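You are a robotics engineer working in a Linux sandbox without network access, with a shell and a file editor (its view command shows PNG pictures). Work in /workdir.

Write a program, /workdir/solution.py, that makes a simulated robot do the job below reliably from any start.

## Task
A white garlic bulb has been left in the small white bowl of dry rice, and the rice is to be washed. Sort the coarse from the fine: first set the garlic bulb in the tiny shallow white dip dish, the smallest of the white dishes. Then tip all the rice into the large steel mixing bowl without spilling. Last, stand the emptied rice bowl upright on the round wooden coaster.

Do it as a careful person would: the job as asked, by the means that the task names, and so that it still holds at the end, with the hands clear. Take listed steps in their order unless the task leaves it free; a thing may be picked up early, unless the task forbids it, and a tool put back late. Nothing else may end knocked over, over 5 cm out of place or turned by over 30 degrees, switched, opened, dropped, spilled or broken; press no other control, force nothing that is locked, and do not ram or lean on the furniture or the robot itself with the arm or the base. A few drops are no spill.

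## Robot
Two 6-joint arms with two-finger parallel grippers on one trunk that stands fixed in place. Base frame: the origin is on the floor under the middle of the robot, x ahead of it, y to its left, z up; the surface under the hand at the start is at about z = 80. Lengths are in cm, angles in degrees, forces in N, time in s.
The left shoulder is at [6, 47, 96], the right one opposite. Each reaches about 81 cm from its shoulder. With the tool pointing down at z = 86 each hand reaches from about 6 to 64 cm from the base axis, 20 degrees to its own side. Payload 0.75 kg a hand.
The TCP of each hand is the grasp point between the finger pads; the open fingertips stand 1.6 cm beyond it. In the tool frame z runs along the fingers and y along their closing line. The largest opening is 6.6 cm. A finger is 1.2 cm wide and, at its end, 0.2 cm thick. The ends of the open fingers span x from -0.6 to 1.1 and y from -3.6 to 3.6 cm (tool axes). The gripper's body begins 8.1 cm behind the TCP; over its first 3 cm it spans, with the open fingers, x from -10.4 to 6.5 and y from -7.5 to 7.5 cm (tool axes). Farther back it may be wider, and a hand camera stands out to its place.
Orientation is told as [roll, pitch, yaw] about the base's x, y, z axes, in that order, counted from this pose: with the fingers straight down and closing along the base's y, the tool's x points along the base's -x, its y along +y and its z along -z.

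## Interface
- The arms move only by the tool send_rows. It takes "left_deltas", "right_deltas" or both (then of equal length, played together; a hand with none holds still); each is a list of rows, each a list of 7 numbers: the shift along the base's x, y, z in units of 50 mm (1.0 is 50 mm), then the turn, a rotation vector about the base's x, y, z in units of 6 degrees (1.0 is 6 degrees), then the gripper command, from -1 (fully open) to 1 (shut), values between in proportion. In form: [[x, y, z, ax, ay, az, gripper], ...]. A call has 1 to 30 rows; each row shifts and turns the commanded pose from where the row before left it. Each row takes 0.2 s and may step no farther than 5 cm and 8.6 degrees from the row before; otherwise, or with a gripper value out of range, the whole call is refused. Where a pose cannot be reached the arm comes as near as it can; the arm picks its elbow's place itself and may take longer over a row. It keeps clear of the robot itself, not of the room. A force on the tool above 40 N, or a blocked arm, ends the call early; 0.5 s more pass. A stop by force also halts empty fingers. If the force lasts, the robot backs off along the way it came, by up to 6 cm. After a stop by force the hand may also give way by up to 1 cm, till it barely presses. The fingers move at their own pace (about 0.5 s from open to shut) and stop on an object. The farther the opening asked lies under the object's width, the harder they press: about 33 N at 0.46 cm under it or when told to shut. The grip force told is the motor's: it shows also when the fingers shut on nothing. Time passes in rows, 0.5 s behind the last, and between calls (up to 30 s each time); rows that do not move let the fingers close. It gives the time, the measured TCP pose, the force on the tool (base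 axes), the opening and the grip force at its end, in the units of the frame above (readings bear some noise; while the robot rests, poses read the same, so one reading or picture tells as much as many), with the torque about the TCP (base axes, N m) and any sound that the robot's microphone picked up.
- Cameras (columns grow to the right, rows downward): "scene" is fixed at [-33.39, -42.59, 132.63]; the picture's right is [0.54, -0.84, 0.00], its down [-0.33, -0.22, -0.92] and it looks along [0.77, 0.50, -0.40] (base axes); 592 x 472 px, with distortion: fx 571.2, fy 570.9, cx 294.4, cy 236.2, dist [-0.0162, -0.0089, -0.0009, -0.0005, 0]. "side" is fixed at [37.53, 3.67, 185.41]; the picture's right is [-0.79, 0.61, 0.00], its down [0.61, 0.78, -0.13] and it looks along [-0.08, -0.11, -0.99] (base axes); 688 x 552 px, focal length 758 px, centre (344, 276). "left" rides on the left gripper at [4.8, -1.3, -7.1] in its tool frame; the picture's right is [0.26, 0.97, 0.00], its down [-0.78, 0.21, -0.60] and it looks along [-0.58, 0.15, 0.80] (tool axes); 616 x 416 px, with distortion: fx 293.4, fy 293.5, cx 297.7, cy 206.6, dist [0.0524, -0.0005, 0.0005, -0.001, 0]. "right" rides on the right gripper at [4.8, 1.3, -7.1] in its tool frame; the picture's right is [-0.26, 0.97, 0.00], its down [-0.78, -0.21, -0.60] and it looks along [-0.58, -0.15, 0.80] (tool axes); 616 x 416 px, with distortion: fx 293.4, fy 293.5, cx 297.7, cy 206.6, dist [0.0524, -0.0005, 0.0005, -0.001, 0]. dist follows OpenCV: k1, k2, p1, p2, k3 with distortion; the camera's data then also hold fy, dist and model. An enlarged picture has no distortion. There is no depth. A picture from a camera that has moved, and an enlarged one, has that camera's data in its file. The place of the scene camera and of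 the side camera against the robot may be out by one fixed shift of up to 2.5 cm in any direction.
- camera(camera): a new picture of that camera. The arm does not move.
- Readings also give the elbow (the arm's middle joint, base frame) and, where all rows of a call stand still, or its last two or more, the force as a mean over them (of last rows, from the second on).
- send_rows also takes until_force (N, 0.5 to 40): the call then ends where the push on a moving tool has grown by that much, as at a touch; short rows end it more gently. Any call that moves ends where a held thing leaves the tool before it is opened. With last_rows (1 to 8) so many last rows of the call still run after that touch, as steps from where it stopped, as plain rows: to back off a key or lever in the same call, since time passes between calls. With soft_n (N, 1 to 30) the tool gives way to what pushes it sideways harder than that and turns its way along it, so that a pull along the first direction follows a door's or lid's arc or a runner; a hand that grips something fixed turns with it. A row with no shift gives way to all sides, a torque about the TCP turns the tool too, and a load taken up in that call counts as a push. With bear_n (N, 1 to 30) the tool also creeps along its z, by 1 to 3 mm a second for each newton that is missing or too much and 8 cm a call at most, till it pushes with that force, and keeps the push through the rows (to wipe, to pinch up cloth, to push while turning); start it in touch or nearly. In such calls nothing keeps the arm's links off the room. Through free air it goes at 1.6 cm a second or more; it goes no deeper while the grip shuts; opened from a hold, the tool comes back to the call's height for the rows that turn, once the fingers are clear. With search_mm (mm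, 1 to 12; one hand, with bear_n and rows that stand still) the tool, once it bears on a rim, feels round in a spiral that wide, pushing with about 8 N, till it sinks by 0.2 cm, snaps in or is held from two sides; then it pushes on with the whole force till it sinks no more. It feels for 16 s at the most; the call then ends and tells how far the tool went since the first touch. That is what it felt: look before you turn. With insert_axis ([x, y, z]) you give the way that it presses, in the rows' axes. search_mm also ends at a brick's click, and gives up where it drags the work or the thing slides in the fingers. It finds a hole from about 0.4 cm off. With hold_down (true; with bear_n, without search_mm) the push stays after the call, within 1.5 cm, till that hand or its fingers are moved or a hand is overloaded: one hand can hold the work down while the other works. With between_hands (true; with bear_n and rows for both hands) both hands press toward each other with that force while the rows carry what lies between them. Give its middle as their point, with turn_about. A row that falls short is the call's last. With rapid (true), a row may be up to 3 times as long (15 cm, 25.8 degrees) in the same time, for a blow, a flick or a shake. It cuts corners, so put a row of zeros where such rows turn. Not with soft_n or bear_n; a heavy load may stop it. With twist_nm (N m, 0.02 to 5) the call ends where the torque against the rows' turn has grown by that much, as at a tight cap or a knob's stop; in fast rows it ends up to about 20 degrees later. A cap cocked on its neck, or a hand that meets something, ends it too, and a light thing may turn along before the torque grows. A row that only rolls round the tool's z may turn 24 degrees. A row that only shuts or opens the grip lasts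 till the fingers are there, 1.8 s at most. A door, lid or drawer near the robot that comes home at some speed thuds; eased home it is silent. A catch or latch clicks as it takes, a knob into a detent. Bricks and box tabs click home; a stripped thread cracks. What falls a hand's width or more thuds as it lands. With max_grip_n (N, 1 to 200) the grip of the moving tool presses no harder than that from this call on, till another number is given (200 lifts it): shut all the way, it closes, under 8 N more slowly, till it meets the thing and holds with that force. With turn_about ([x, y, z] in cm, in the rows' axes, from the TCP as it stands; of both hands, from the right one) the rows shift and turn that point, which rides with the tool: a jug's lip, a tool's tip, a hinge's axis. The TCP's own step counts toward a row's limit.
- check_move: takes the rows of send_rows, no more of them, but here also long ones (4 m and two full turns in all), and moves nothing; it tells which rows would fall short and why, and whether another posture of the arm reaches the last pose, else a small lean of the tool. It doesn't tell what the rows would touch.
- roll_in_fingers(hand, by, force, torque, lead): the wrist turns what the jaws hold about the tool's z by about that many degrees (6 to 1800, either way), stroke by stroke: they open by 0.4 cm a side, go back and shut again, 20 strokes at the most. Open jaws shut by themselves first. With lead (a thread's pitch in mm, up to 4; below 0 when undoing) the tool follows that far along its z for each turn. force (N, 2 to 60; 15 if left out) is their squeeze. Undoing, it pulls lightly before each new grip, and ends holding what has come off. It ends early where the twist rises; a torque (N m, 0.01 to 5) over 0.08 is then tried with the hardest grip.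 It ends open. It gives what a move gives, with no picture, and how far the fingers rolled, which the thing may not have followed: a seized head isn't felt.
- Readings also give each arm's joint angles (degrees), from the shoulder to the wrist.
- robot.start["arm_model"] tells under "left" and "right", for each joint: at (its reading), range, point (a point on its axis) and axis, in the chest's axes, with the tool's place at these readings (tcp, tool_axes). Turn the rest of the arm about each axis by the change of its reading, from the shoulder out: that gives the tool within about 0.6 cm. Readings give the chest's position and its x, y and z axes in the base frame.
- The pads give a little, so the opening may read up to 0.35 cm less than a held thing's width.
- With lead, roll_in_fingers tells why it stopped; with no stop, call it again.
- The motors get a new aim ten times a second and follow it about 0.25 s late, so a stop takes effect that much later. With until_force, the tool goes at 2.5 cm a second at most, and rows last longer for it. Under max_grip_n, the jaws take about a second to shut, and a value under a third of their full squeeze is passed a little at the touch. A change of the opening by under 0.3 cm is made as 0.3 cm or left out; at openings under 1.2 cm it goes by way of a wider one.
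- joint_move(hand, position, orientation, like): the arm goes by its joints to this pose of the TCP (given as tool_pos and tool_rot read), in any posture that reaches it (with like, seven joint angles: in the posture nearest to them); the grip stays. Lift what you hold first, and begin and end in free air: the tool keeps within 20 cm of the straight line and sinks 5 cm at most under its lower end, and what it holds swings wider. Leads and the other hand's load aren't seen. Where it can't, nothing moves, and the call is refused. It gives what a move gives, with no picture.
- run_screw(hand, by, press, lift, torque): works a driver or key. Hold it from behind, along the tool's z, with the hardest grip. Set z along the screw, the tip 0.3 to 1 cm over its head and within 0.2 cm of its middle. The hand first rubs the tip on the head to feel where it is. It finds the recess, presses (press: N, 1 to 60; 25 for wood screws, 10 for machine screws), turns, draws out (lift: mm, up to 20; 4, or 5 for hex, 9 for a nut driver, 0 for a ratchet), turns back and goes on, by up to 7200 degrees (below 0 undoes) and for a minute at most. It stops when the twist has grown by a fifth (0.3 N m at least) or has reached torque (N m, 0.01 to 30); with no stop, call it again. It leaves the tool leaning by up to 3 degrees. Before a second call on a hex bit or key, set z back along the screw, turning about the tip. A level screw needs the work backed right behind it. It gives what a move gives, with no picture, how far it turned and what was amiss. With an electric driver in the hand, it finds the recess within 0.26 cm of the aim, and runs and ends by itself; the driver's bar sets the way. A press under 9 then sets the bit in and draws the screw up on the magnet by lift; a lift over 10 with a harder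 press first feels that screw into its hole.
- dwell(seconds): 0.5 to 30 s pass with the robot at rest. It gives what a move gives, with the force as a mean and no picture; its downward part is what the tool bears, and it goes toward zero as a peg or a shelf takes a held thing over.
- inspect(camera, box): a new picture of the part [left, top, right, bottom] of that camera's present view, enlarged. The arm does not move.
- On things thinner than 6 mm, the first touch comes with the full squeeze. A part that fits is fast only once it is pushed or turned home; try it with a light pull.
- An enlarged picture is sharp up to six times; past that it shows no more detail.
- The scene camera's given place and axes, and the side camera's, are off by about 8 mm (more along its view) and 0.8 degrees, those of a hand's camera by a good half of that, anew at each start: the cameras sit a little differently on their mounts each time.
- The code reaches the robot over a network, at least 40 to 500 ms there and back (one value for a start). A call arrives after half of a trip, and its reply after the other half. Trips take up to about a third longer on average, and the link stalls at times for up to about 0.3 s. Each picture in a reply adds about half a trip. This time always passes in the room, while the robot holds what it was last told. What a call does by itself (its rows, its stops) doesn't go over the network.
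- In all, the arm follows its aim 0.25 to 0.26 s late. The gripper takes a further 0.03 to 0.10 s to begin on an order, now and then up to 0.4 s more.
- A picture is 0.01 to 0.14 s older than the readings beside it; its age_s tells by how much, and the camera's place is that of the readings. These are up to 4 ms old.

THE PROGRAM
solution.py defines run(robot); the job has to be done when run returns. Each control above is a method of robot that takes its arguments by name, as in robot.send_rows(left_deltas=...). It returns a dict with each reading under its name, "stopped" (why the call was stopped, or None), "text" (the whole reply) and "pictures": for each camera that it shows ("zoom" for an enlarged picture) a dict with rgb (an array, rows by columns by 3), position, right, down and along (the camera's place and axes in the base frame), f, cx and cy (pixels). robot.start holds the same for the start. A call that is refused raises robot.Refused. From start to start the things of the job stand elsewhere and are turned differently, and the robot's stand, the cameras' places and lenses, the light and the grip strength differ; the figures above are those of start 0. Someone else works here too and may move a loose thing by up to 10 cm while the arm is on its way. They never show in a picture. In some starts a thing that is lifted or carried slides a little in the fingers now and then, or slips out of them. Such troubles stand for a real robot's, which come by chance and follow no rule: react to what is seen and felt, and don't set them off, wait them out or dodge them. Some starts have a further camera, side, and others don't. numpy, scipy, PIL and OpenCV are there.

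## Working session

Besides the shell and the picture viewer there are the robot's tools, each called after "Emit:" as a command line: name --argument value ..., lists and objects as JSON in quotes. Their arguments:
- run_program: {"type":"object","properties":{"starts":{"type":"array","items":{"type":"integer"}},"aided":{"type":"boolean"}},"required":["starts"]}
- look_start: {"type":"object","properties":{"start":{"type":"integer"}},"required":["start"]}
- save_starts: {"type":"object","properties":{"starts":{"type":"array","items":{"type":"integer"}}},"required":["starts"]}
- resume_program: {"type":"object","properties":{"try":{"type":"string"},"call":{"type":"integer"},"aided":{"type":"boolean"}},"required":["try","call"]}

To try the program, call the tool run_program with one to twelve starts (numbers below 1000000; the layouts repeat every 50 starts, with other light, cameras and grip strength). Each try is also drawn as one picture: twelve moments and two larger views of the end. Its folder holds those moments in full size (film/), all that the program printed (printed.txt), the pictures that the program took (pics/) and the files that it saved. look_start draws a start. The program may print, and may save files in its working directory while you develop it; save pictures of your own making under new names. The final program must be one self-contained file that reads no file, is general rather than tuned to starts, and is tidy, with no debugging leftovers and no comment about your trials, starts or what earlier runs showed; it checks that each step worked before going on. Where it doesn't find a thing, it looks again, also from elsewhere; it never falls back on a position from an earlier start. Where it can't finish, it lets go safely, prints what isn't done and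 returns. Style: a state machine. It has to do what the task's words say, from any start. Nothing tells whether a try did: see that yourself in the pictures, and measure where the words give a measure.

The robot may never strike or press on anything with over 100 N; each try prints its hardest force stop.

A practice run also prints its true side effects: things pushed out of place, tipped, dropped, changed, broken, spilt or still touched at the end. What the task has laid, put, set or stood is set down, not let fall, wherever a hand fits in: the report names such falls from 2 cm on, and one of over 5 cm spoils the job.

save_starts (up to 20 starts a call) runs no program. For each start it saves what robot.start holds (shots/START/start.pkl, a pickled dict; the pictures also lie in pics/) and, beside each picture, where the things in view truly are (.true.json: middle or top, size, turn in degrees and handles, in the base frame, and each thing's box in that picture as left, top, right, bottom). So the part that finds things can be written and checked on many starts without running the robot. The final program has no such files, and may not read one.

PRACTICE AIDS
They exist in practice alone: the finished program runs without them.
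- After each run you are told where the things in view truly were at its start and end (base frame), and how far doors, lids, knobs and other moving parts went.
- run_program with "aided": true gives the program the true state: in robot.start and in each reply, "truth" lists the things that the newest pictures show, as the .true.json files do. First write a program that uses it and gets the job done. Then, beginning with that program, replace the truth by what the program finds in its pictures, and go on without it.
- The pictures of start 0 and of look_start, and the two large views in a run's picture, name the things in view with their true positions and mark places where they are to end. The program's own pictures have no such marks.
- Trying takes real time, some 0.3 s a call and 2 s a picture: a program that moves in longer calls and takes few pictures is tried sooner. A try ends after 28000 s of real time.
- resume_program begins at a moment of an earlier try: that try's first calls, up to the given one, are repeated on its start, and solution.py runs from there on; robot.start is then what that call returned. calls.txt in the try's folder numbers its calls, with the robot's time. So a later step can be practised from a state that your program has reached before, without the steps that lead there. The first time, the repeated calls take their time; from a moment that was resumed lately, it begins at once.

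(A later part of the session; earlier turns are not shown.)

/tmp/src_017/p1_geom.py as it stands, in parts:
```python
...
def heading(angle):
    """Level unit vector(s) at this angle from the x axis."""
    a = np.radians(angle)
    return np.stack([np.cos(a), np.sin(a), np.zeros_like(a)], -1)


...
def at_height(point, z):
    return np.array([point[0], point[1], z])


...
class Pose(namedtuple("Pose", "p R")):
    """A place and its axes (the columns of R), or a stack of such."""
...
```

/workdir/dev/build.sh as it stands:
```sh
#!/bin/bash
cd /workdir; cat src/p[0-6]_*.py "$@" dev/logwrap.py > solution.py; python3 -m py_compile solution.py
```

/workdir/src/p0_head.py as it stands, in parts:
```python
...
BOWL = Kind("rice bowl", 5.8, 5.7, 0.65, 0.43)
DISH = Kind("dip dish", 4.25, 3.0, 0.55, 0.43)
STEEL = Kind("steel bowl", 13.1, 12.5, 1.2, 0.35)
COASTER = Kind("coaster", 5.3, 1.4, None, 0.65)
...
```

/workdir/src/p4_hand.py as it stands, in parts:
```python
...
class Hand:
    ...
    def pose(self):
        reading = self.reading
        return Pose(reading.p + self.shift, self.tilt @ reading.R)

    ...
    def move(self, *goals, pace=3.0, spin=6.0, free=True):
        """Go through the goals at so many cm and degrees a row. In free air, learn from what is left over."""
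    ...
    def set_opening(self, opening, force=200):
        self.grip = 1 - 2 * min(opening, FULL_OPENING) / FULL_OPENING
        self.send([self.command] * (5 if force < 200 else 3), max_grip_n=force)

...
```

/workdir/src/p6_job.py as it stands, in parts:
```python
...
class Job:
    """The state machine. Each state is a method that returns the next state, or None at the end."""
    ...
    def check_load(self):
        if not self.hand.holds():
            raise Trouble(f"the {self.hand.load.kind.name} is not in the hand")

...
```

Emit:
run_program --starts '[28,30,31,33,34,35,36,37,38,40,41,6]' --aided true

```text
start 28: the program ran to its end; ended at 208 s after 95 calls; force stops 0; side effects: none; picture: runs/020_start28/film.png
truly, at the start (base frame, cm): garlic bulb middle [40.0, -27.0, 83.3], turned -90.0 degrees; dip dish middle [34.6, -12.9, 81.5], turned 101.0 degrees; small rice bowl middle [40.0, -27.0, 82.8], turned -90.0 degrees; steel mixing bowl middle [33.9, 7.5, 86.2], turned 94.0 degrees; round wooden coaster middle [47.0, -15.0, 80.7], turned -90.0 degrees; scrap of leek skin middle [24.0, 57.3, 80.1], turned -85.0 degrees; bamboo chopping board middle [40.4, 59.5, 80.9], turned -90.0 degrees; leek middle [51.1, 53.6, 82.9], turned -90.0 degrees; induction plate heat dial middle [56.4, -41.0, 83.7], turned to 210.0 degrees (shut 210.0, open 0.0)
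truly, at the end (base frame, cm): garlic bulb middle [35.0, -12.6, 83.4], turned -68.0 degrees; dip dish middle [34.6, -12.9, 81.5], turned 101.0 degrees; small rice bowl middle [47.7, -14.8, 84.2], turned -83.0 degrees; steel mixing bowl middle [33.9, 7.5, 86.2], turned 94.0 degrees; round wooden coaster middle [47.0, -15.0, 80.7], turned -90.0 degrees; bamboo chopping board middle [40.4, 59.5, 80.9], turned -90.0 degrees; leek middle [51.1, 53.6, 82.9], turned -90.0 degrees; induction plate heat dial middle [56.4, -41.0, 83.7], turned to 210.0 degrees (shut 210.0, open 0.0); dial middle [55.0, -66.0, 84.8], turned to 0.0 degrees (shut 0.0, open 355.0); ginger root middle [53.5, -58.0, 81.1], turned -10.0 degrees; glass wok lid middle [34.8, 78.0, 83.9], turned -90.0 degrees
truly, parts that move: induction plate heat dial turns from 210 (shut) to 0 (open) degrees: 210 at the start, 210 to 210 on the way, 210 at the end; kitchen scale tare button slides from 0 (shut) to 2 (open) mm: -0 at the start, -0 to -0 on the way, -0 at the end; dial turns from 0 (shut) to 355 (open) degrees: 0 at the start, 0 to 0 on the way, 0 at the end; top drawer slides from 0 (shut) to 475 (open) mm: 0 at the start, 0 to 0 on the way, 0 at the end; second drawer slides from 0 (shut) to 475 (open) mm: 0 at the start, 0 to 0 on the way, 0 at the end; pepper mill's head turns from 0 (shut) to 360 (open) degrees: 0 at the start, 0 to 0 on the way, 0 at the end
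Done.

start 30: the program ran to its end; ended at 230 s after 95 calls; force stops 0; side effects: none; picture: runs/020_start30/film.png
truly, at the start (base frame, cm): garlic bulb middle [40.0, -27.0, 83.3], turned -90.0 degrees; dip dish middle [33.6, -10.5, 81.5], turned 142.0 degrees; small rice bowl middle [40.0, -27.0, 82.8], turned -90.0 degrees; steel mixing bowl middle [38.0, 11.0, 86.2], turned -90.0 degrees; round wooden coaster middle [47.0, -15.0, 80.7], turned -90.0 degrees; scrap of leek skin middle [24.0, 57.3, 80.1], turned -85.0 degrees; bamboo chopping board middle [40.4, 59.5, 80.9], turned -90.0 degrees; leek middle [51.1, 53.6, 82.9], turned -90.0 degrees; induction plate heat dial middle [56.3, -41.0, 83.7], turned to 210.0 degrees (shut 210.0, open 0.0)
truly, at the end (base frame, cm): garlic bulb middle [34.3, -10.4, 83.4], turned -61.0 degrees; dip dish middle [33.6, -10.5, 81.5], turned 142.0 degrees; small rice bowl middle [46.6, -14.7, 84.2], turned -83.0 degrees; steel mixing bowl middle [38.0, 11.0, 86.2], turned -90.0 degrees; round wooden coaster middle [47.0, -15.0, 80.7], turned -90.0 degrees; bamboo chopping board middle [40.4, 59.5, 80.9], turned -90.0 degrees; leek middle [51.1, 53.6, 82.9], turned -90.0 degrees; dial middle [55.0, -66.0, 84.8], turned to 0.0 degrees (shut 0.0, open 355.0); induction plate heat dial middle [56.3, -41.0, 83.7], turned to 210.0 degrees (shut 210.0, open 0.0); ginger root middle [53.5, -58.0, 81.1], turned -10.0 degrees; glass wok lid middle [34.8, 78.0, 83.9], turned -90.0 degrees
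truly, parts that move: induction plate heat dial turns from 210 (shut) to 0 (open) degrees: 210 at the start, 210 to 210 on the way, 210 at the end; kitchen scale tare button slides from 0 (shut) to 2 (open) mm: -0 at the start, -0 to -0 on the way, -0 at the end; dial turns from 0 (shut) to 355 (open) degrees: 0 at the start, 0 to 0 on the way, 0 at the end; top drawer slides from 0 (shut) to 475 (open) mm: 0 at the start, 0 to 0 on the way, 0 at the end
Done.

start 31: the program ran to its end; ended at 207 s after 95 calls; force stops 0; side effects: none; picture: runs/020_start31/film.png
truly, at the start (base frame, cm): garlic bulb middle [40.0, -27.0, 83.3], turned -90.0 degrees; dip dish middle [33.8, -13.1, 81.5], turned 104.0 degrees; small rice bowl middle [40.0, -27.0, 82.8], turned -90.0 degrees; steel mixing bowl middle [34.2, 13.9, 86.2], turned 97.0 degrees; round wooden coaster middle [47.0, -15.0, 80.7], turned -90.0 degrees; bamboo chopping board middle [40.4, 59.5, 80.9], turned -90.0 degrees; leek middle [51.1, 53.6, 82.9], turned -90.0 degrees; induction plate heat dial middle [56.3, -41.0, 83.7], turned to 210.0 degrees (shut 210.0, open 0.0)
truly, at the end (base frame, cm): garlic bulb middle [34.0, -12.6, 83.6], turned -51.0 degrees; dip dish middle [33.8, -13.1, 81.5], turned 104.0 degrees; small rice bowl middle [47.2, -15.2, 84.2], turned -69.0 degrees; steel mixing bowl middle [34.2, 13.9, 86.2], turned 97.0 degrees; round wooden coaster middle [47.0, -15.0, 80.7], turned -90.0 degrees; bamboo chopping board middle [40.4, 59.5, 80.9], turned -90.0 degrees; leek middle [51.1, 53.6, 82.9], turned -90.0 degrees; induction plate heat dial middle [56.3, -41.0, 83.7], turned to 210.0 degrees (shut 210.0, open 0.0); dial middle [55.0,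 -66.0, 84.8], turned to 0.0 degrees (shut 0.0, open 355.0); ginger root middle [53.5, -58.0, 81.1], turned -10.0 degrees; glass wok lid middle [34.8, 78.0, 83.9], turned -90.0 degrees
truly, parts that move: induction plate heat dial turns from 210 (shut) to 0 (open) degrees: 210 at the start, 210 to 210 on the way, 210 at the end; kitchen scale tare button slides from 0 (shut) to 2 (open) mm: -0 at the start, -0 to -0 on the way, -0 at the end; dial turns from 0 (shut) to 355 (open) degrees: 0 at the start, 0 to 0 on the way, 0 at the end; top drawer slides from 0 (shut) to 475 (open) mm: 0 at the start, 0 to 0 on the way, 0 at the end; second drawer slides from 0 (shut) to 475 (open) mm: 0 at the start, 0 to 0 on the way, 0 at the end
Done.

start 33: the program ran to its end; ended at 202 s after 95 calls; force stops 0; side effects: none; picture: runs/020_start33/film.png
truly, at the start (base frame, cm): garlic bulb middle [40.0, -27.0, 83.3], turned -90.0 degrees; dip dish middle [30.2, -10.8, 81.5], turned 75.0 degrees; small rice bowl middle [40.0, -27.0, 82.8], turned -90.0 degrees; steel mixing bowl middle [38.0, 11.0, 86.2], turned -90.0 degrees; round wooden coaster middle [42.7, -13.1, 80.7], turned -96.0 degrees; scrap of leek skin middle [24.0, 57.3, 80.1], turned -85.0 degrees; bamboo chopping board middle [40.4, 59.5, 80.9], turned -90.0 degrees; leek middle [51.1, 53.6, 82.9], turned -90.0 degrees; induction plate heat dial middle [56.3, -41.0, 83.7], turned to 210.0 degrees (shut 210.0, open 0.0)
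truly, at the end (base frame, cm): garlic bulb middle [30.6, -10.8, 83.4], turned -93.0 degrees; dip dish middle [30.2, -10.8, 81.5], turned 75.0 degrees; small rice bowl middle [42.8, -12.4, 84.2], turned -78.0 degrees; steel mixing bowl middle [38.0, 11.0, 86.2], turned -90.0 degrees; round wooden coaster middle [42.7, -13.1, 80.7], turned -96.0 degrees; bamboo chopping board middle [40.4, 59.5, 80.9], turned -90.0 degrees; leek middle [51.1, 53.6, 82.9], turned -90.0 degrees; induction plate heat dial middle [56.3, -41.0, 83.7], turned to 210.0 degrees (shut 210.0, open 0.0); ginger root middle [53.5, -58.0, 81.1], turned -10.0 degrees; dial middle [55.0, -66.0, 84.8], turned to 0.0 degrees (shut 0.0, open 355.0); glass wok lid middle [34.8, 78.0, 83.9], turned -90.0 degrees
truly, parts that move: induction plate heat dial turns from 210 (shut) to 0 (open) degrees: 210 at the start, 210 to 210 on the way, 210 at the end; kitchen scale tare button slides from 0 (shut) to 2 (open) mm: -0 at the start, -0 to -0 on the way, -0 at the end; top drawer slides from 0 (shut) to 475 (open) mm: 0 at the start, 0 to 0 on the way, 0 at the end; left pan cupboard door turns from 0 (shut) to 108 (open) degrees: 0 at the start, 0 to 0 on the way, 0 at the end; second drawer slides from 0 (shut) to 475 (open) mm: 0 at the start, 0 to 0 on the way, 0 at the end; dial turns from 0 (shut) to 355 (open) degrees: 0 at the start, 0 to 0 on the way, 0 at the end
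Done.

start 34: the program ran to its end; ended at 247 s after 95 calls; force stops 0; side effects: none; picture: runs/020_start34/film.png
truly, at the start (base frame, cm): garlic bulb middle [40.0, -22.0, 83.3], turned -90.0 degrees; dip dish middle [27.6, -3.5, 81.5], turned -106.0 degrees; small rice bowl middle [40.0, -22.0, 82.8], turned -90.0 degrees; steel mixing bowl middle [33.1, 16.3, 86.2], turned 178.0 degrees; round wooden coaster middle [42.5, -6.3, 80.7], turned -170.0 degrees; scrap of leek skin middle [24.0, 62.3, 80.1], turned -85.0 degrees; leek middle [51.1, 58.6, 82.9], turned -90.0 degrees; bamboo chopping board middle [40.4, 64.5, 80.9], turned -90.0 degrees
truly, at the end (base frame, cm): garlic bulb middle [27.9, -3.0, 83.4], turned -68.0 degrees; dip dish middle [27.6, -3.5, 81.5], turned -106.0 degrees; small rice bowl middle [42.2, -6.3, 84.2], turned -68.0 degrees; steel mixing bowl middle [33.1, 16.3, 86.2], turned 178.0 degrees; round wooden coaster middle [42.5, -6.3, 80.7], turned -170.0 degrees; bamboo chopping board middle [40.4, 64.5, 80.9], turned -90.0 degrees; leek middle [51.1, 58.6, 82.9], turned -90.0 degrees; dial middle [55.0, -61.0, 84.8], turned to 0.0 degrees (shut 0.0, open 355.0); ginger root middle [53.5, -53.0, 81.1], turned -10.0 degrees; pepper mill's head middle [65.0, -65.0, 94.7], turned to 0.0 degrees (shut 0.0, open 360.0)
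truly, parts that move: induction plate heat dial turns from 210 (shut) to 0 (open) degrees: 210 at the start, 210 to 210 on the way, 210 at the end; dial turns from 0 (shut) to 355 (open) degrees: 0 at the start, 0 to 0 on the way, 0 at the end; kitchen scale tare button slides from 0 (shut) to 2 (open) mm: -0 at the start, -0 to -0 on the way, -0 at the end; top drawer slides from 0 (shut) to 475 (open) mm: 0 at the start, 0 to 0 on the way, 0 at the end; left pan cupboard door turns from 0 (shut) to 108 (open) degrees: 0 at the start, 0 to 0 on the way, 0 at the end; second drawer slides from 0 (shut) to 475 (open) mm: 0 at the start, 0 to 0 on the way, 0 at the end; pepper mill's head turns from 0 (shut) to 360 (open) degrees: 0 at the start, 0 to 0 on the way, 0 at the end
Done.

start 35: the program ran to its end; ended at 214 s after 95 calls; force stops 0; side effects: none; picture: runs/020_start35/film.png
truly, at the start (base frame, cm): garlic bulb middle [40.0, -22.0, 83.3], turned -90.0 degrees; dip dish middle [29.2, -7.0, 81.5], turned -56.0 degrees; small rice bowl middle [40.0, -22.0, 82.8], turned -90.0 degrees; steel mixing bowl middle [34.9, 20.4, 86.2], turned -1.0 degrees; round wooden coaster middle [47.0, -10.0, 80.7], turned -90.0 degrees; scrap of leek skin middle [24.0, 62.3, 80.1], turned -85.0 degrees; leek middle [51.1, 58.6, 82.9], turned -90.0 degrees; bamboo chopping board middle [40.4, 64.5, 80.9], turned -90.0 degrees
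truly, at the end (base frame, cm): garlic bulb middle [29.6, -6.6, 83.4], turned -67.0 degrees; dip dish middle [29.2, -7.0, 81.5], turned -56.0 degrees; small rice bowl middle [46.7, -9.9, 84.2], turned -68.0 degrees; steel mixing bowl middle [34.9, 20.4, 86.2], turned -1.0 degrees; round wooden coaster middle [47.0, -10.0, 80.7], turned -90.0 degrees; bamboo chopping board middle [40.4, 64.5, 80.9], turned -90.0 degrees; leek middle [51.1, 58.6, 82.9], turned -90.0 degrees; dial middle [55.0, -61.0, 84.8], turned to 0.0 degrees (shut 0.0, open 355.0); ginger root middle [53.5, -53.0, 81.1], turned -10.0 degrees; pepper mill's head middle [65.0, -65.0, 94.7], turned to 0.0 degrees (shut 0.0, open 360.0); kitchen timer middle [55.0, -61.0, 81.7], turned -100.0 degrees; induction plate heat dial middle [56.4, -36.0, 83.7], turned to 210.0 degrees (shut 210.0, open 0.0)
truly, parts that move: induction plate heat dial turns from 210 (shut) to 0 (open) degrees: 210 at the start, 210 to 210 on the way, 210 at the end; pepper mill's head turns from 0 (shut) to 360 (open) degrees: 0 at the start, 0 to 0 on the way, 0 at the end; kitchen scale tare button slides from 0 (shut) to 2 (open) mm: -0 at the start, -0 to -0 on the way, -0 at the end; top drawer slides from 0 (shut) to 475 (open) mm: 0 at the start, 0 to 0 on the way, 0 at the end; second drawer slides from 0 (shut) to 475 (open) mm: 0 at the start, 0 to 0 on the way, 0 at the end; dial turns from 0 (shut) to 355 (open) degrees: 0 at the start, 0 to 0 on the way, 0 at the end
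Done.

start 36: the program ran to its end; ended at 253 s after 116 calls; force stops 0; side effects: none; picture: runs/020_start36/film.png
truly, at the start (base frame, cm): garlic bulb middle [40.0, -27.0, 83.3], turned -90.0 degrees; dip dish middle [28.6, -12.2, 81.5], turned 28.0 degrees; small rice bowl middle [40.0, -27.0, 82.8], turned -90.0 degrees; steel mixing bowl middle [34.1, 9.0, 86.2], turned -84.0 degrees; round wooden coaster middle [47.0, -15.0, 80.7], turned -90.0 degrees; scrap of leek skin middle [24.0, 57.3, 80.1], turned -85.0 degrees; bamboo chopping board middle [40.4, 59.5, 80.9], turned -90.0 degrees; leek middle [51.1, 53.6, 82.9], turned -90.0 degrees
truly, at the end (base frame, cm): garlic bulb middle [28.8, -11.7, 83.4], turned -52.0 degrees; dip dish middle [28.6, -12.2, 81.5], turned 28.0 degrees; small rice bowl middle [47.3, -14.8, 84.2], turned -79.0 degrees; steel mixing bowl middle [34.1, 9.0, 86.2], turned -84.0 degrees; round wooden coaster middle [47.0, -15.0, 80.7], turned -90.0 degrees; bamboo chopping board middle [40.4, 59.5, 80.9], turned -90.0 degrees; leek middle [51.1, 53.6, 82.9], turned -90.0 degrees; induction plate heat dial middle [56.4, -41.0, 83.7], turned to 210.0 degrees (shut 210.0, open 0.0); dial middle [55.0, -66.0, 84.8], turned to 0.0 degrees (shut 0.0, open 355.0); ginger root middle [53.5, -58.0, 81.1], turned -10.0 degrees; glass wok lid middle [34.8, 78.0, 83.9], turned -90.0 degrees
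truly, parts that move: induction plate heat dial turns from 210 (shut) to 0 (open) degrees: 210 at the start, 210 to 210 on the way, 210 at the end; kitchen scale tare button slides from 0 (shut) to 2 (open) mm: -0 at the start, -0 to -0 on the way, -0 at the end; top drawer slides from 0 (shut) to 475 (open) mm: 0 at the start, 0 to 0 on the way, 0 at the end; second drawer slides from 0 (shut) to 475 (open) mm: 0 at the start, 0 to 0 on the way, 0 at the end; dial turns from 0 (shut) to 355 (open) degrees: 0 at the start, 0 to 0 on the way, 0 at the end
take_bowl: the right arm fell short: stopped in row 5 (right hand): the held thing left the tool; the commanded pose is now the measured one
Done.

start 37: the program ran to its end; ended at 201 s after 94 calls; force stops 0; side effects: none; picture: runs/020_start37/film.png
truly, at the start (base frame, cm): garlic bulb middle [45.0, -22.0, 83.3], turned -90.0 degrees; dip dish middle [36.3, -8.0, 81.5], turned 165.0 degrees; small rice bowl middle [45.0, -22.0, 82.8], turned -90.0 degrees; steel mixing bowl middle [43.0, 16.0, 86.2], turned -90.0 degrees; round wooden coaster middle [52.0, -10.0, 80.7], turned -90.0 degrees; scrap of leek skin middle [29.0, 62.3, 80.1], turned -85.0 degrees; bamboo chopping board middle [45.4, 64.5, 80.9], turned -90.0 degrees; leek middle [56.1, 58.6, 82.9], turned -90.0 degrees
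truly, at the end (base frame, cm): garlic bulb middle [36.7, -7.7, 83.4], turned -90.0 degrees; dip dish middle [36.3, -8.0, 81.5], turned 165.0 degrees; small rice bowl middle [52.9, -10.0, 84.2], turned -91.0 degrees; steel mixing bowl middle [43.0, 16.0, 86.2], turned -90.0 degrees; round wooden coaster middle [52.0, -10.0, 80.7], turned -90.0 degrees; bamboo chopping board middle [45.4, 64.5, 80.9], turned -90.0 degrees
truly, parts that move: induction plate heat dial turns from 210 (shut) to 0 (open) degrees: 210 at the start, 210 to 210 on the way, 210 at the end; kitchen scale tare button slides from 0 (shut) to 2 (open) mm: -0 at the start, -0 to -0 on the way, -0 at the end; top drawer slides from 0 (shut) to 475 (open) mm: 0 at the start, 0 to 0 on the way, 0 at the end; second drawer slides from 0 (shut) to 475 (open) mm: 0 at the start, 0 to 0 on the way, 0 at the end
Done.

start 38: the program ran to its end; ended at 215 s after 94 calls; force stops 0; side effects: none; picture: runs/020_start38/film.png
truly, at the start (base frame, cm): garlic bulb middle [45.0, -22.0, 83.3], turned -90.0 degrees; dip dish middle [31.8, -18.7, 81.5], turned -176.0 degrees; small rice bowl middle [45.0, -22.0, 82.8], turned -90.0 degrees; steel mixing bowl middle [38.5, 11.9, 86.2], turned -84.0 degrees; round wooden coaster middle [52.0, -10.0, 80.7], turned -90.0 degrees; scrap of leek skin middle [29.0, 62.3, 80.1], turned -85.0 degrees; bamboo chopping board middle [45.4, 64.5, 80.9], turned -90.0 degrees; leek middle [56.1, 58.6, 82.9], turned -90.0 degrees
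truly, at the end (base frame, cm): garlic bulb middle [32.0, -18.8, 83.4], turned -68.0 degrees; dip dish middle [31.8, -18.7, 81.5], turned -176.0 degrees; small rice bowl middle [51.5, -10.2, 84.2], turned -71.0 degrees; steel mixing bowl middle [38.5, 11.9, 86.2], turned -84.0 degrees; round wooden coaster middle [52.0, -10.0, 80.7], turned -90.0 degrees; bamboo chopping board middle [45.4, 64.5, 80.9], turned -90.0 degrees; leek middle [56.1, 58.6, 82.9], turned -90.0 degrees
truly, parts that move: induction plate heat dial turns from 210 (shut) to 0 (open) degrees: 210 at the start, 210 to 210 on the way, 210 at the end; kitchen scale tare button slides from 0 (shut) to 2 (open) mm: -0 at the start, -0 to -0 on the way, -0 at the end; top drawer slides from 0 (shut) to 475 (open) mm: 0 at the start, 0 to 0 on the way, 0 at the end; left pan cupboard door turns from 0 (shut) to 108 (open) degrees: 0 at the start, 0 to 0 on the way, 0 at the end; dial turns from 0 (shut) to 355 (open) degrees: 0 at the start, 0 to 0 on the way, 0 at the end
Done.

start 40: the program ran to its end; ended at 208 s after 90 calls; force stops 0; side effects: none; picture: runs/020_start40/film.png
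truly, at the start (base frame, cm): garlic bulb middle [40.0, -22.0, 83.3], turned -90.0 degrees; dip dish middle [29.9, -5.8, 81.5], turned 115.0 degrees; small rice bowl middle [40.0, -22.0, 82.8], turned -90.0 degrees; steel mixing bowl middle [38.0, 16.0, 86.2], turned -90.0 degrees; round wooden coaster middle [47.0, -10.0, 80.7], turned -90.0 degrees; leek middle [51.1, 58.6, 82.9], turned -90.0 degrees; bamboo chopping board middle [40.4, 64.5, 80.9], turned -90.0 degrees
truly, at the end (base frame, cm): garlic bulb middle [30.5, -5.8, 83.5], turned -100.0 degrees; dip dish middle [29.9, -5.8, 81.5], turned 115.0 degrees; small rice bowl middle [46.9, -9.0, 84.2], turned -67.0 degrees; steel mixing bowl middle [38.0, 16.0, 86.2], turned -90.0 degrees; round wooden coaster middle [47.0, -10.0, 80.7], turned -90.0 degrees; bamboo chopping board middle [40.4, 64.5, 80.9], turned -90.0 degrees; leek middle [51.1, 58.6, 82.9], turned -90.0 degrees; dial middle [55.0, -61.0, 84.8], turned to 0.0 degrees (shut 0.0, open 355.0); ginger root middle [53.5, -53.0, 81.1], turned -10.0 degrees; pepper mill's head middle [65.0, -65.0, 94.7], turned to 0.0 degrees (shut 0.0, open 360.0)
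truly, parts that move: induction plate heat dial turns from 210 (shut) to 0 (open) degrees: 210 at the start, 210 to 210 on the way, 210 at the end; dial turns from 0 (shut) to 355 (open) degrees: 0 at the start, 0 to 0 on the way, 0 at the end; pepper mill's head turns from 0 (shut) to 360 (open) degrees: 0 at the start, 0 to 0 on the way, 0 at the end; kitchen scale tare button slides from 0 (shut) to 2 (open) mm: -0 at the start, -0 to -0 on the way, -0 at the end; top drawer slides from 0 (shut) to 475 (open) mm: 0 at the start, 0 to 0 on the way, 0 at the end; left pan cupboard door turns from 0 (shut) to 108 (open) degrees: 0 at the start, 0 to 0 on the way, 0 at the end
put_garlic: the right arm fell short: stopped in row 14 (right hand): the held thing left the tool; the commanded pose is now the measured one
Done.

start 41: the program ran to its end; ended at 240 s after 95 calls; force stops 0; side effects: none; picture: runs/020_start41/film.png
truly, at the start (base frame, cm): garlic bulb middle [40.0, -22.0, 83.3], turned -90.0 degrees; dip dish middle [30.1, -7.3, 81.5], turned -155.0 degrees; small rice bowl middle [40.0, -22.0, 82.8], turned -90.0 degrees; steel mixing bowl middle [35.4, 18.5, 86.2], turned -4.0 degrees; round wooden coaster middle [47.0, -10.0, 80.7], turned -90.0 degrees; scrap of leek skin middle [24.0, 62.3, 80.1], turned -85.0 degrees; leek middle [51.1, 58.6, 82.9], turned -90.0 degrees; bamboo chopping board middle [40.4, 64.5, 80.9], turned -90.0 degrees
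truly, at the end (base frame, cm): garlic bulb middle [29.6, -7.5, 83.4], turned -83.0 degrees; dip dish middle [30.1, -7.3, 81.5], turned -155.0 degrees; small rice bowl middle [46.4, -10.2, 84.2], turned -54.0 degrees; steel mixing bowl middle [35.4, 18.5, 86.2], turned -4.0 degrees; round wooden coaster middle [47.0, -10.0, 80.7], turned -90.0 degrees; bamboo chopping board middle [40.4, 64.5, 80.9], turned -90.0 degrees; leek middle [51.1, 58.6, 82.9], turned -90.0 degrees; dial middle [55.0, -61.0, 84.8], turned to 0.0 degrees (shut 0.0, open 355.0); ginger root middle [53.5, -53.0, 81.1], turned -10.0 degrees; pepper mill's head middle [65.0, -65.0, 94.7], turned to 0.0 degrees (shut 0.0, open 360.0)
truly, parts that move: induction plate heat dial turns from 210 (shut) to 0 (open) degrees: 210 at the start, 210 to 210 on the way, 210 at the end; dial turns from 0 (shut) to 355 (open) degrees: 0 at the start, 0 to 0 on the way, 0 at the end; pepper mill's head turns from 0 (shut) to 360 (open) degrees: 0 at the start, 0 to 0 on the way, 0 at the end; kitchen scale tare button slides from 0 (shut) to 2 (open) mm: -0 at the start, -0 to -0 on the way, -0 at the end; top drawer slides from 0 (shut) to 475 (open) mm: 0 at the start, 0 to 0 on the way, 0 at the end; second drawer slides from 0 (shut) to 475 (open) mm: 0 at the start, 0 to 0 on the way, 0 at the end
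Done.

start 6: the program ran to its end; ended at 205 s after 96 calls; force stops 0; side effects: none; picture: runs/020_start6/film.png
truly, at the start (base frame, cm): garlic bulb middle [45.0, -17.0, 83.3], turned -90.0 degrees; dip dish middle [32.4, -4.8, 81.5], turned 163.0 degrees; small rice bowl middle [45.0, -17.0, 82.8], turned -90.0 degrees; steel mixing bowl middle [41.4, 25.3, 86.2], turned 90.0 degrees; round wooden coaster middle [48.1, -1.9, 80.7], turned 175.0 degrees
truly, at the end (base frame, cm): garlic bulb middle [32.7, -4.3, 83.4], turned -74.0 degrees; dip dish middle [32.4, -4.8, 81.5], turned 163.0 degrees; small rice bowl middle [48.2, -1.9, 84.2], turned -68.0 degrees; steel mixing bowl middle [41.4, 25.3, 86.2], turned 90.0 degrees; round wooden coaster middle [48.1, -1.9, 80.7], turned 175.0 degrees; bamboo chopping board middle [45.4, 69.5, 80.9], turned -90.0 degrees; leek middle [56.1, 63.6, 82.9], turned -90.0 degrees; dial middle [60.0, -56.0, 84.8], turned to 0.0 degrees (shut 0.0, open 355.0)
truly, parts that move: induction plate heat dial turns from 210 (shut) to 0 (open) degrees: 210 at the start, 210 to 210 on the way, 210 at the end; kitchen scale tare button slides from 0 (shut) to 2 (open) mm: -0 at the start, -0 to -0 on the way, -0 at the end; top drawer slides from 0 (shut) to 475 (open) mm: 0 at the start, 0 to 0 on the way, 0 at the end; left pan cupboard door turns from 0 (shut) to 108 (open) degrees: 0 at the start, 0 to 0 on the way, 0 at the end; second drawer slides from 0 (shut) to 475 (open) mm: 0 at the start, 0 to 0 on the way, 0 at the end; dial turns from 0 (shut) to 355 (open) degrees: 0 at the start, 0 to 0 on the way, 0 at the end
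Done.
```

```bash
cd /workdir; awk '/STATE put_garlic/{p=1} /STATE take_bowl/{p=0} p' runs/020_start40/notes.txt | cut -c1-170; echo; awk '/STATE take_bowl/{p=1} p' runs/020_start36/notes.txt | sed -n 9,24p | cut -c1-170; echo;  awk '/STATE pour/{p=1} /STATE stand_bowl/{p=0} p' runs/020_start6/notes.txt | cut -c1-170; grep -h "rice_area steel" runs/020_*/notes.txt | awk '{printf "%s ",$4}'; grep -h plan_grip runs/020_*/notes.txt | awk '{printf "%s%s ",substr($3,1,1),$5}'
```

```text
STATE put_garlic
  #33 look r True tool [ 40.77 -21.03  91.14] shift [ 0.37  0.59 -0.05] tilt [-0.51 -1.09  4.  ]
  #34 72.10 r 18 [30.63, -4.99, 91.52] [-0.7, 0.1, -21.9] F [-4.5, -7.0, -3.0] w 1.03 0.10 stopped in row 14 (right hand): the held thing left the tool; the commanded pos
       truth g[30.5, -5.8, 83.5] t7 f80.5
EXC Trouble('the right arm fell short: stopped in row 14 (right hand): the held thing left the tool; the commanded pose is now the measured one')
STATE recover
  #35 73.50 r 3 [30.68, -4.98, 91.51] [-0.6, -0.1, -21.9] F [2.9, 3.0, 0.9] w 3.19 0.10 
  #36 75.80 r 8 [30.73, -4.77, 94.1] [-0.8, 0.0, -21.9] F [1.2, 0.8, -7.6] w 3.19 0.10  err [ 0.1  0.2 -0.4] 0.2 sag [-0.2  0.   0.4]
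  #37 77.60 r 6 [30.53, -4.87, 97.16] [-0.6, 0.0, -21.9] F [0.8, -0.4, -7.7] w 3.19 0.00  err [-0.1  0.   0.1] 0.1 sag [-0.2 -0.   0.3]
  #38 79.00 r 3 [30.56, -4.77, 97.4] [-0.3, 0.0, -21.9] F [-0.2, -1.6, -7.9] w 6.59 0.00 
STATE review
  #39 83.70 r 20 [28.76, -8.19, 101.24] [2.4, 1.2, 55.6] F [9.0, 14.6, 0.5] w 6.59 0.00  err [0.1 0.  0.2] 1.6 sag [-0.2  0.   0.1]
  #40 look r True tool [ 29.26  -7.73 101.2 ] shift [ 0.5   0.46 -0.04] tilt [ 0.19 -1.15  3.57]
     sight dip dish [30.27 -5.45 80.  ]
     garlic_in dip dish [31.  -5.3 80. ]
  #41 86.50 r 9 [37.63, -23.53, 101.25] [0.5, 0.5, 33.0] F [13.7, 11.4, 4.0] w 6.59 0.10  err [-0.2 -0.   0.2] 0.1 sag [-0.1 -0.  -0.1]
  #42 look r True tool [ 38.07 -23.   101.12] shift [ 0.44  0.53 -0.13] tilt [-0.61 -1.15  3.7 ]
     sight rice bowl [ 40.3  -21.55  80.  ]
     rice_area rice bowl 31.95

  #55 110.30 r 9 [36.83, -21.83, 85.07] [-11.8, -34.5, 36.1] F [-7.4, -6.3, 5.5] w 3.15 0.00  err [ 0.1 -0.1 -0.1] 0.1 sag [0.7 0.1 0.6]
  #56 111.70 r 3 [36.83, -21.79, 85.08] [-11.7, -34.4, 36.1] F [-7.0, -6.2, 1.9] w 1.25 0.10 
  #57 113.20 r 3 [36.88, -21.78, 85.11] [-11.6, -34.3, 36.0] F [-7.0, -6.3, 3.3] w 0.42 33.20 
  #58 115.60 r 9 [36.83, -21.71, 88.3] [-11.4, -34.6, 35.6] F [1.1, -0.5, -11.4] w 0.40 33.00  err [0.1 0.  0.1] 0.5 sag [0.6 0.1 0.5]
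       truth b[40.0, -26.7, 85.8] t2 f82.7
     measure_grip 0.08
  #59 look r True tool [ 37.46 -21.8   88.27] shift [ 0.63 -0.09 -0.03] tilt [-2.02 -1.06  0.48]
  #60 118.60 r 12 [34.91, -22.79, 95.64] [-11.8, -34.7, 36.4] F [-3.6, -3.1, -3.4] w 0.00 26.50 stopped in row 5 (right hand): the held thing left the tool; the commanded
       truth b[36.4, -22.4, 82.8] t0 f80.0
EXC Trouble('the right arm fell short: stopped in row 5 (right hand): the held thing left the tool; the commanded pose is now the measured one')
STATE recover
  #61 120.10 r 3 [34.99, -22.83, 95.72] [-12.0, -34.9, 36.5] F [0.7, 0.6, 1.5] w 3.20 0.00 
  #62 122.20 r 7 [34.16, -23.09, 97.35] [-11.7, -35.7, 36.1] F [8.5, 8.3, -1.3] w 3.20 0.10  err [ 0.1 -0.   0.3] 0.9 sag [-0.1  0.1 -0.3]
  #63 123.90 r 5 [33.91, -23.1, 96.48] [-12.6, -33.8, 36.9] F [-1.7, -3.4, 0.7] w 3.20 0.10  err [-0.1 -0.  -0.6] 1.2 sag [0.  0.1 0.2]
  #64 126.20 r 3 [33.84, -23.18, 96.41] [-12.5, -33.5, 36.6] F [-3.0, -3.7, -3.3] w 6.60 0.00 
STATE review

STATE pour
  #62 125.20 r 23 [44.98, 0.46, 99.06] [13.5, -28.1, -7.3] F [-9.8, -16.2, -6.0] w 0.40 29.40  err [-0.1 -0.  -1.1] 0.8 sag [ 0.5 -0.1  1.5]
       truth b[44.8, 7.4, 97.2] t1 f94.2
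     measure_grip 0.08
  #63 look r True tool [44.43  1.09 99.28] shift [-0.55  0.63  0.22] tilt [ 1.11 -4.92 -2.37]
  #64 129.00 l 12 [23.66, 37.06, 124.26] [0.1, -7.9, -51.1] F [2.7, 0.2, -5.8] w 6.60 0.00  err [-0.1  0.1  0.2] 0.5 sag [ 0.5 -0.2 -0.7]
  #65 look l True tool [ 24.07  36.27 124.02] shift [ 0.41 -0.79 -0.24] tilt [-1.15 -0.23  1.22]
     sight steel bowl [41.6 24.4 80. ]
  #66 134.30 r 22 [47.0, 14.12, 104.4] [-49.2, -62.8, 86.8] F [-11.9, -24.2, -2.1] w 0.40 28.70  err [ 0.2  0.2 -0.6] 1.0 sag [ 0.2 -0.   2.1]
       truth b[43.8, 20.7, 100.8] t52 f92.8
  #67 137.20 r 12 [45.41, 14.2, 103.14] [-72.0, -61.6, 107.4] F [13.8, 27.5, -7.8] w 0.40 28.90  err [-0.   0.3 -1.1] 1.0 sag [-0.1 -0.2  3.2]
       truth b[42.2, 21.0, 99.1] t62 f90.8
  #68 142.00 r 21 [40.77, 13.88, 107.94] [-115.2, -44.8, 143.1] F [1.0, 2.9, -0.1] w 0.40 29.10  err [ 0.1 -0.   0.6] 0.4 sag [-0.1 -0.1  2.6]
       truth b[38.8, 21.2, 104.0] t91 f96.2
  #69 146.80 r 21 [36.19, 14.06, 114.38] [-135.0, -19.1, 154.4] F [-9.4, -20.6, 1.7] w 0.40 29.10  err [0.2 0.2 0.9] 0.5 sag [-0.3 -0.   1.7]
       truth b[35.2, 21.6, 111.5] t121 f103.5
  #71 155.40 r 30 [45.27, 0.53, 100.61] [16.1, -29.8, -6.8] F [13.3, 20.3, -2.3] w 0.40 29.10 
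       truth b[44.9, 7.6, 99.0] t4 f95.6
  #72 156.40 r 2 [45.26, 0.51, 100.64] [16.1, -29.8, -6.8] F [12.7, 19.8, -1.9] w 0.40 29.20  err [-0.3 -0.3  0.2] 2.4 sag [ 0.1 -0.1  1.4]
  #73 look l True tool [ 24.07  36.3  124.01] shift [ 0.41 -0.76 -0.25] tilt [-1.21 -0.24  1.21]
     rice_area steel bowl 148.81
  #74 159.60 l 12 [30.18, 50.94, 115.74] [1.2, 1.2, -1.2] F [2.0, -1.1, 8.5] w 6.60 0.10  err [ 0.6  0.2 -0.5] 1.0 sag [-0.1 -0.3 -0.2]
133.64 133.91 121.04 148.13 114.18 122.98 127.63 104.29 121.32 115.10 134.97 148.81 r35.00 r-35.00 r-35.00 r-35.00 r-35.00 r-35.00 r-35.00 r-35.00 r35.00 r-35.00 r-35.00 r-35.00 r35.00 
```

View /workdir/runs/020_start40/film.png

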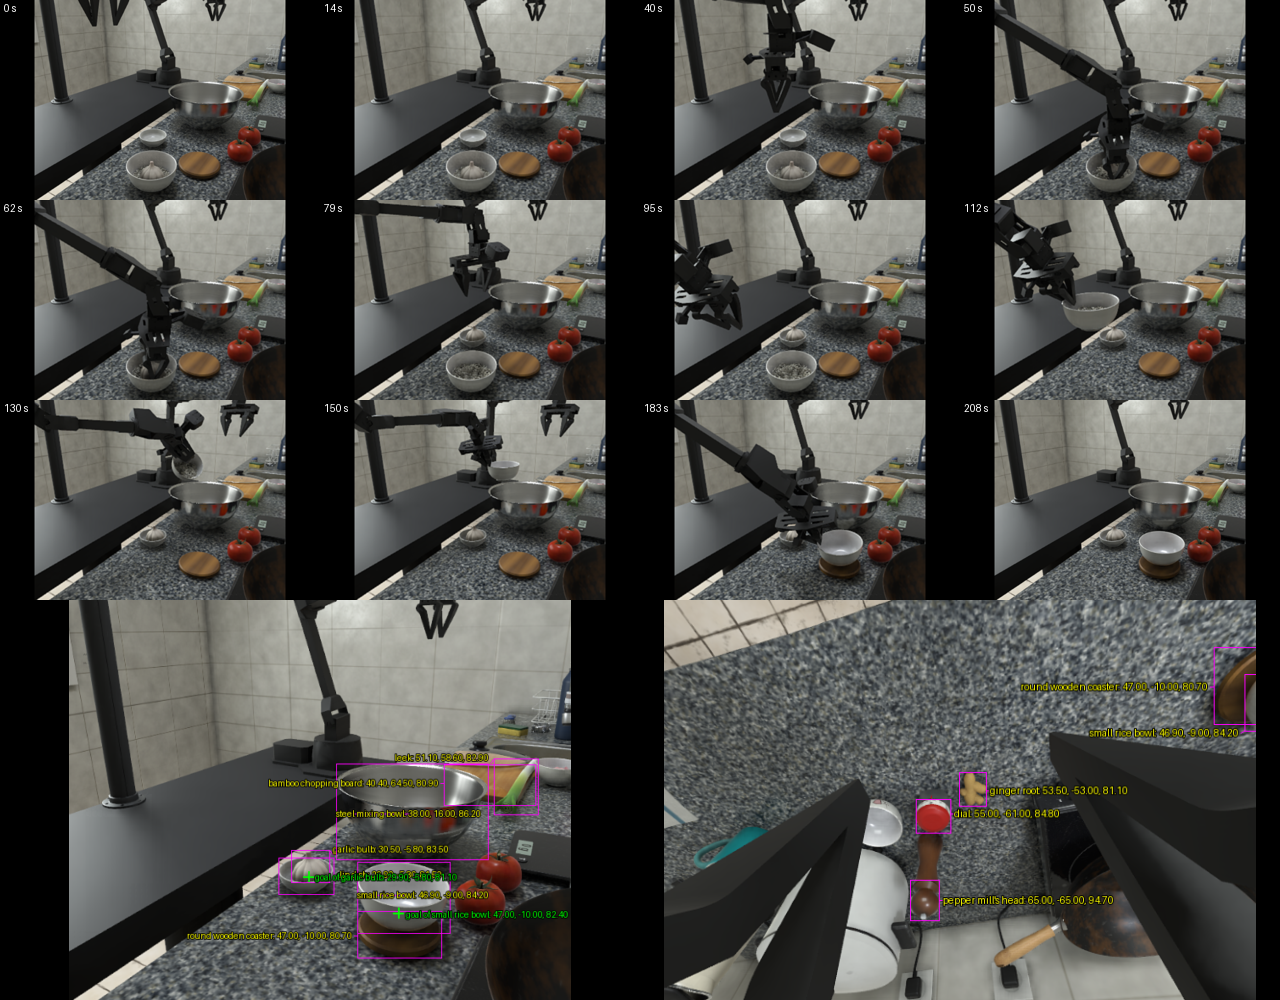

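```bash
cd /workdir; cat > dev/x8.py <<'E'

# ---- development: exercise recovery paths
import os as _os
def _scenario():
    L=open('/tmp/scn').read().split(); open('/tmp/scn','w').write(' '.join(L[1:])); print('scenario',L[0]); return L[0].split(':')
_init=Job.__init__
def _init2(self,robot): _init(self,robot); self.scn=_scenario()
Job.__init__=_init2
_K=dict(b=BOWL,d=DISH,s=STEEL,c=COASTER)
def _hook(name):
    f=getattr(Job,name)
    def g(self):
        s=self.scn
        if s and s[0]=='drop' and name=='put_garlic':
            self.scn=None; h=self.hand; a,b=self.where[BOWL],self.where[DISH]
            h.move(Pose(at_height(a+float(s[1])*(b-a),h.pose.p[2]),h.pose.R),pace=1.5); h.set_opening(6.6); h.set_opening(0,force=15); self.check_load()
        if s and s[0]=='move' and name==s[2]:
            self.scn=None; self.where[_K[s[1]]]=self.where[_K[s[1]]]+float(s[4])*heading(float(s[3]))
        return f(self)
    g.__name__=name; setattr(Job,name,g)
for _n in ('review','seek_garlic','take_garlic','put_garlic','take_bowl','pour','stand_bowl'): _hook(_n)
E
echo "drop:0.5 drop:0.38 drop:0.7 drop:0.55 move:b:take_garlic:200:8 move:d:put_garlic:-60:9 move:b:take_bowl:-90:9 move:s:pour:-110:9 move:c:stand_bowl:-100:9 move:s:pour:120:9" > /tmp/scn; dev/build.sh dev/x8.py
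```

```text
(no output)
```

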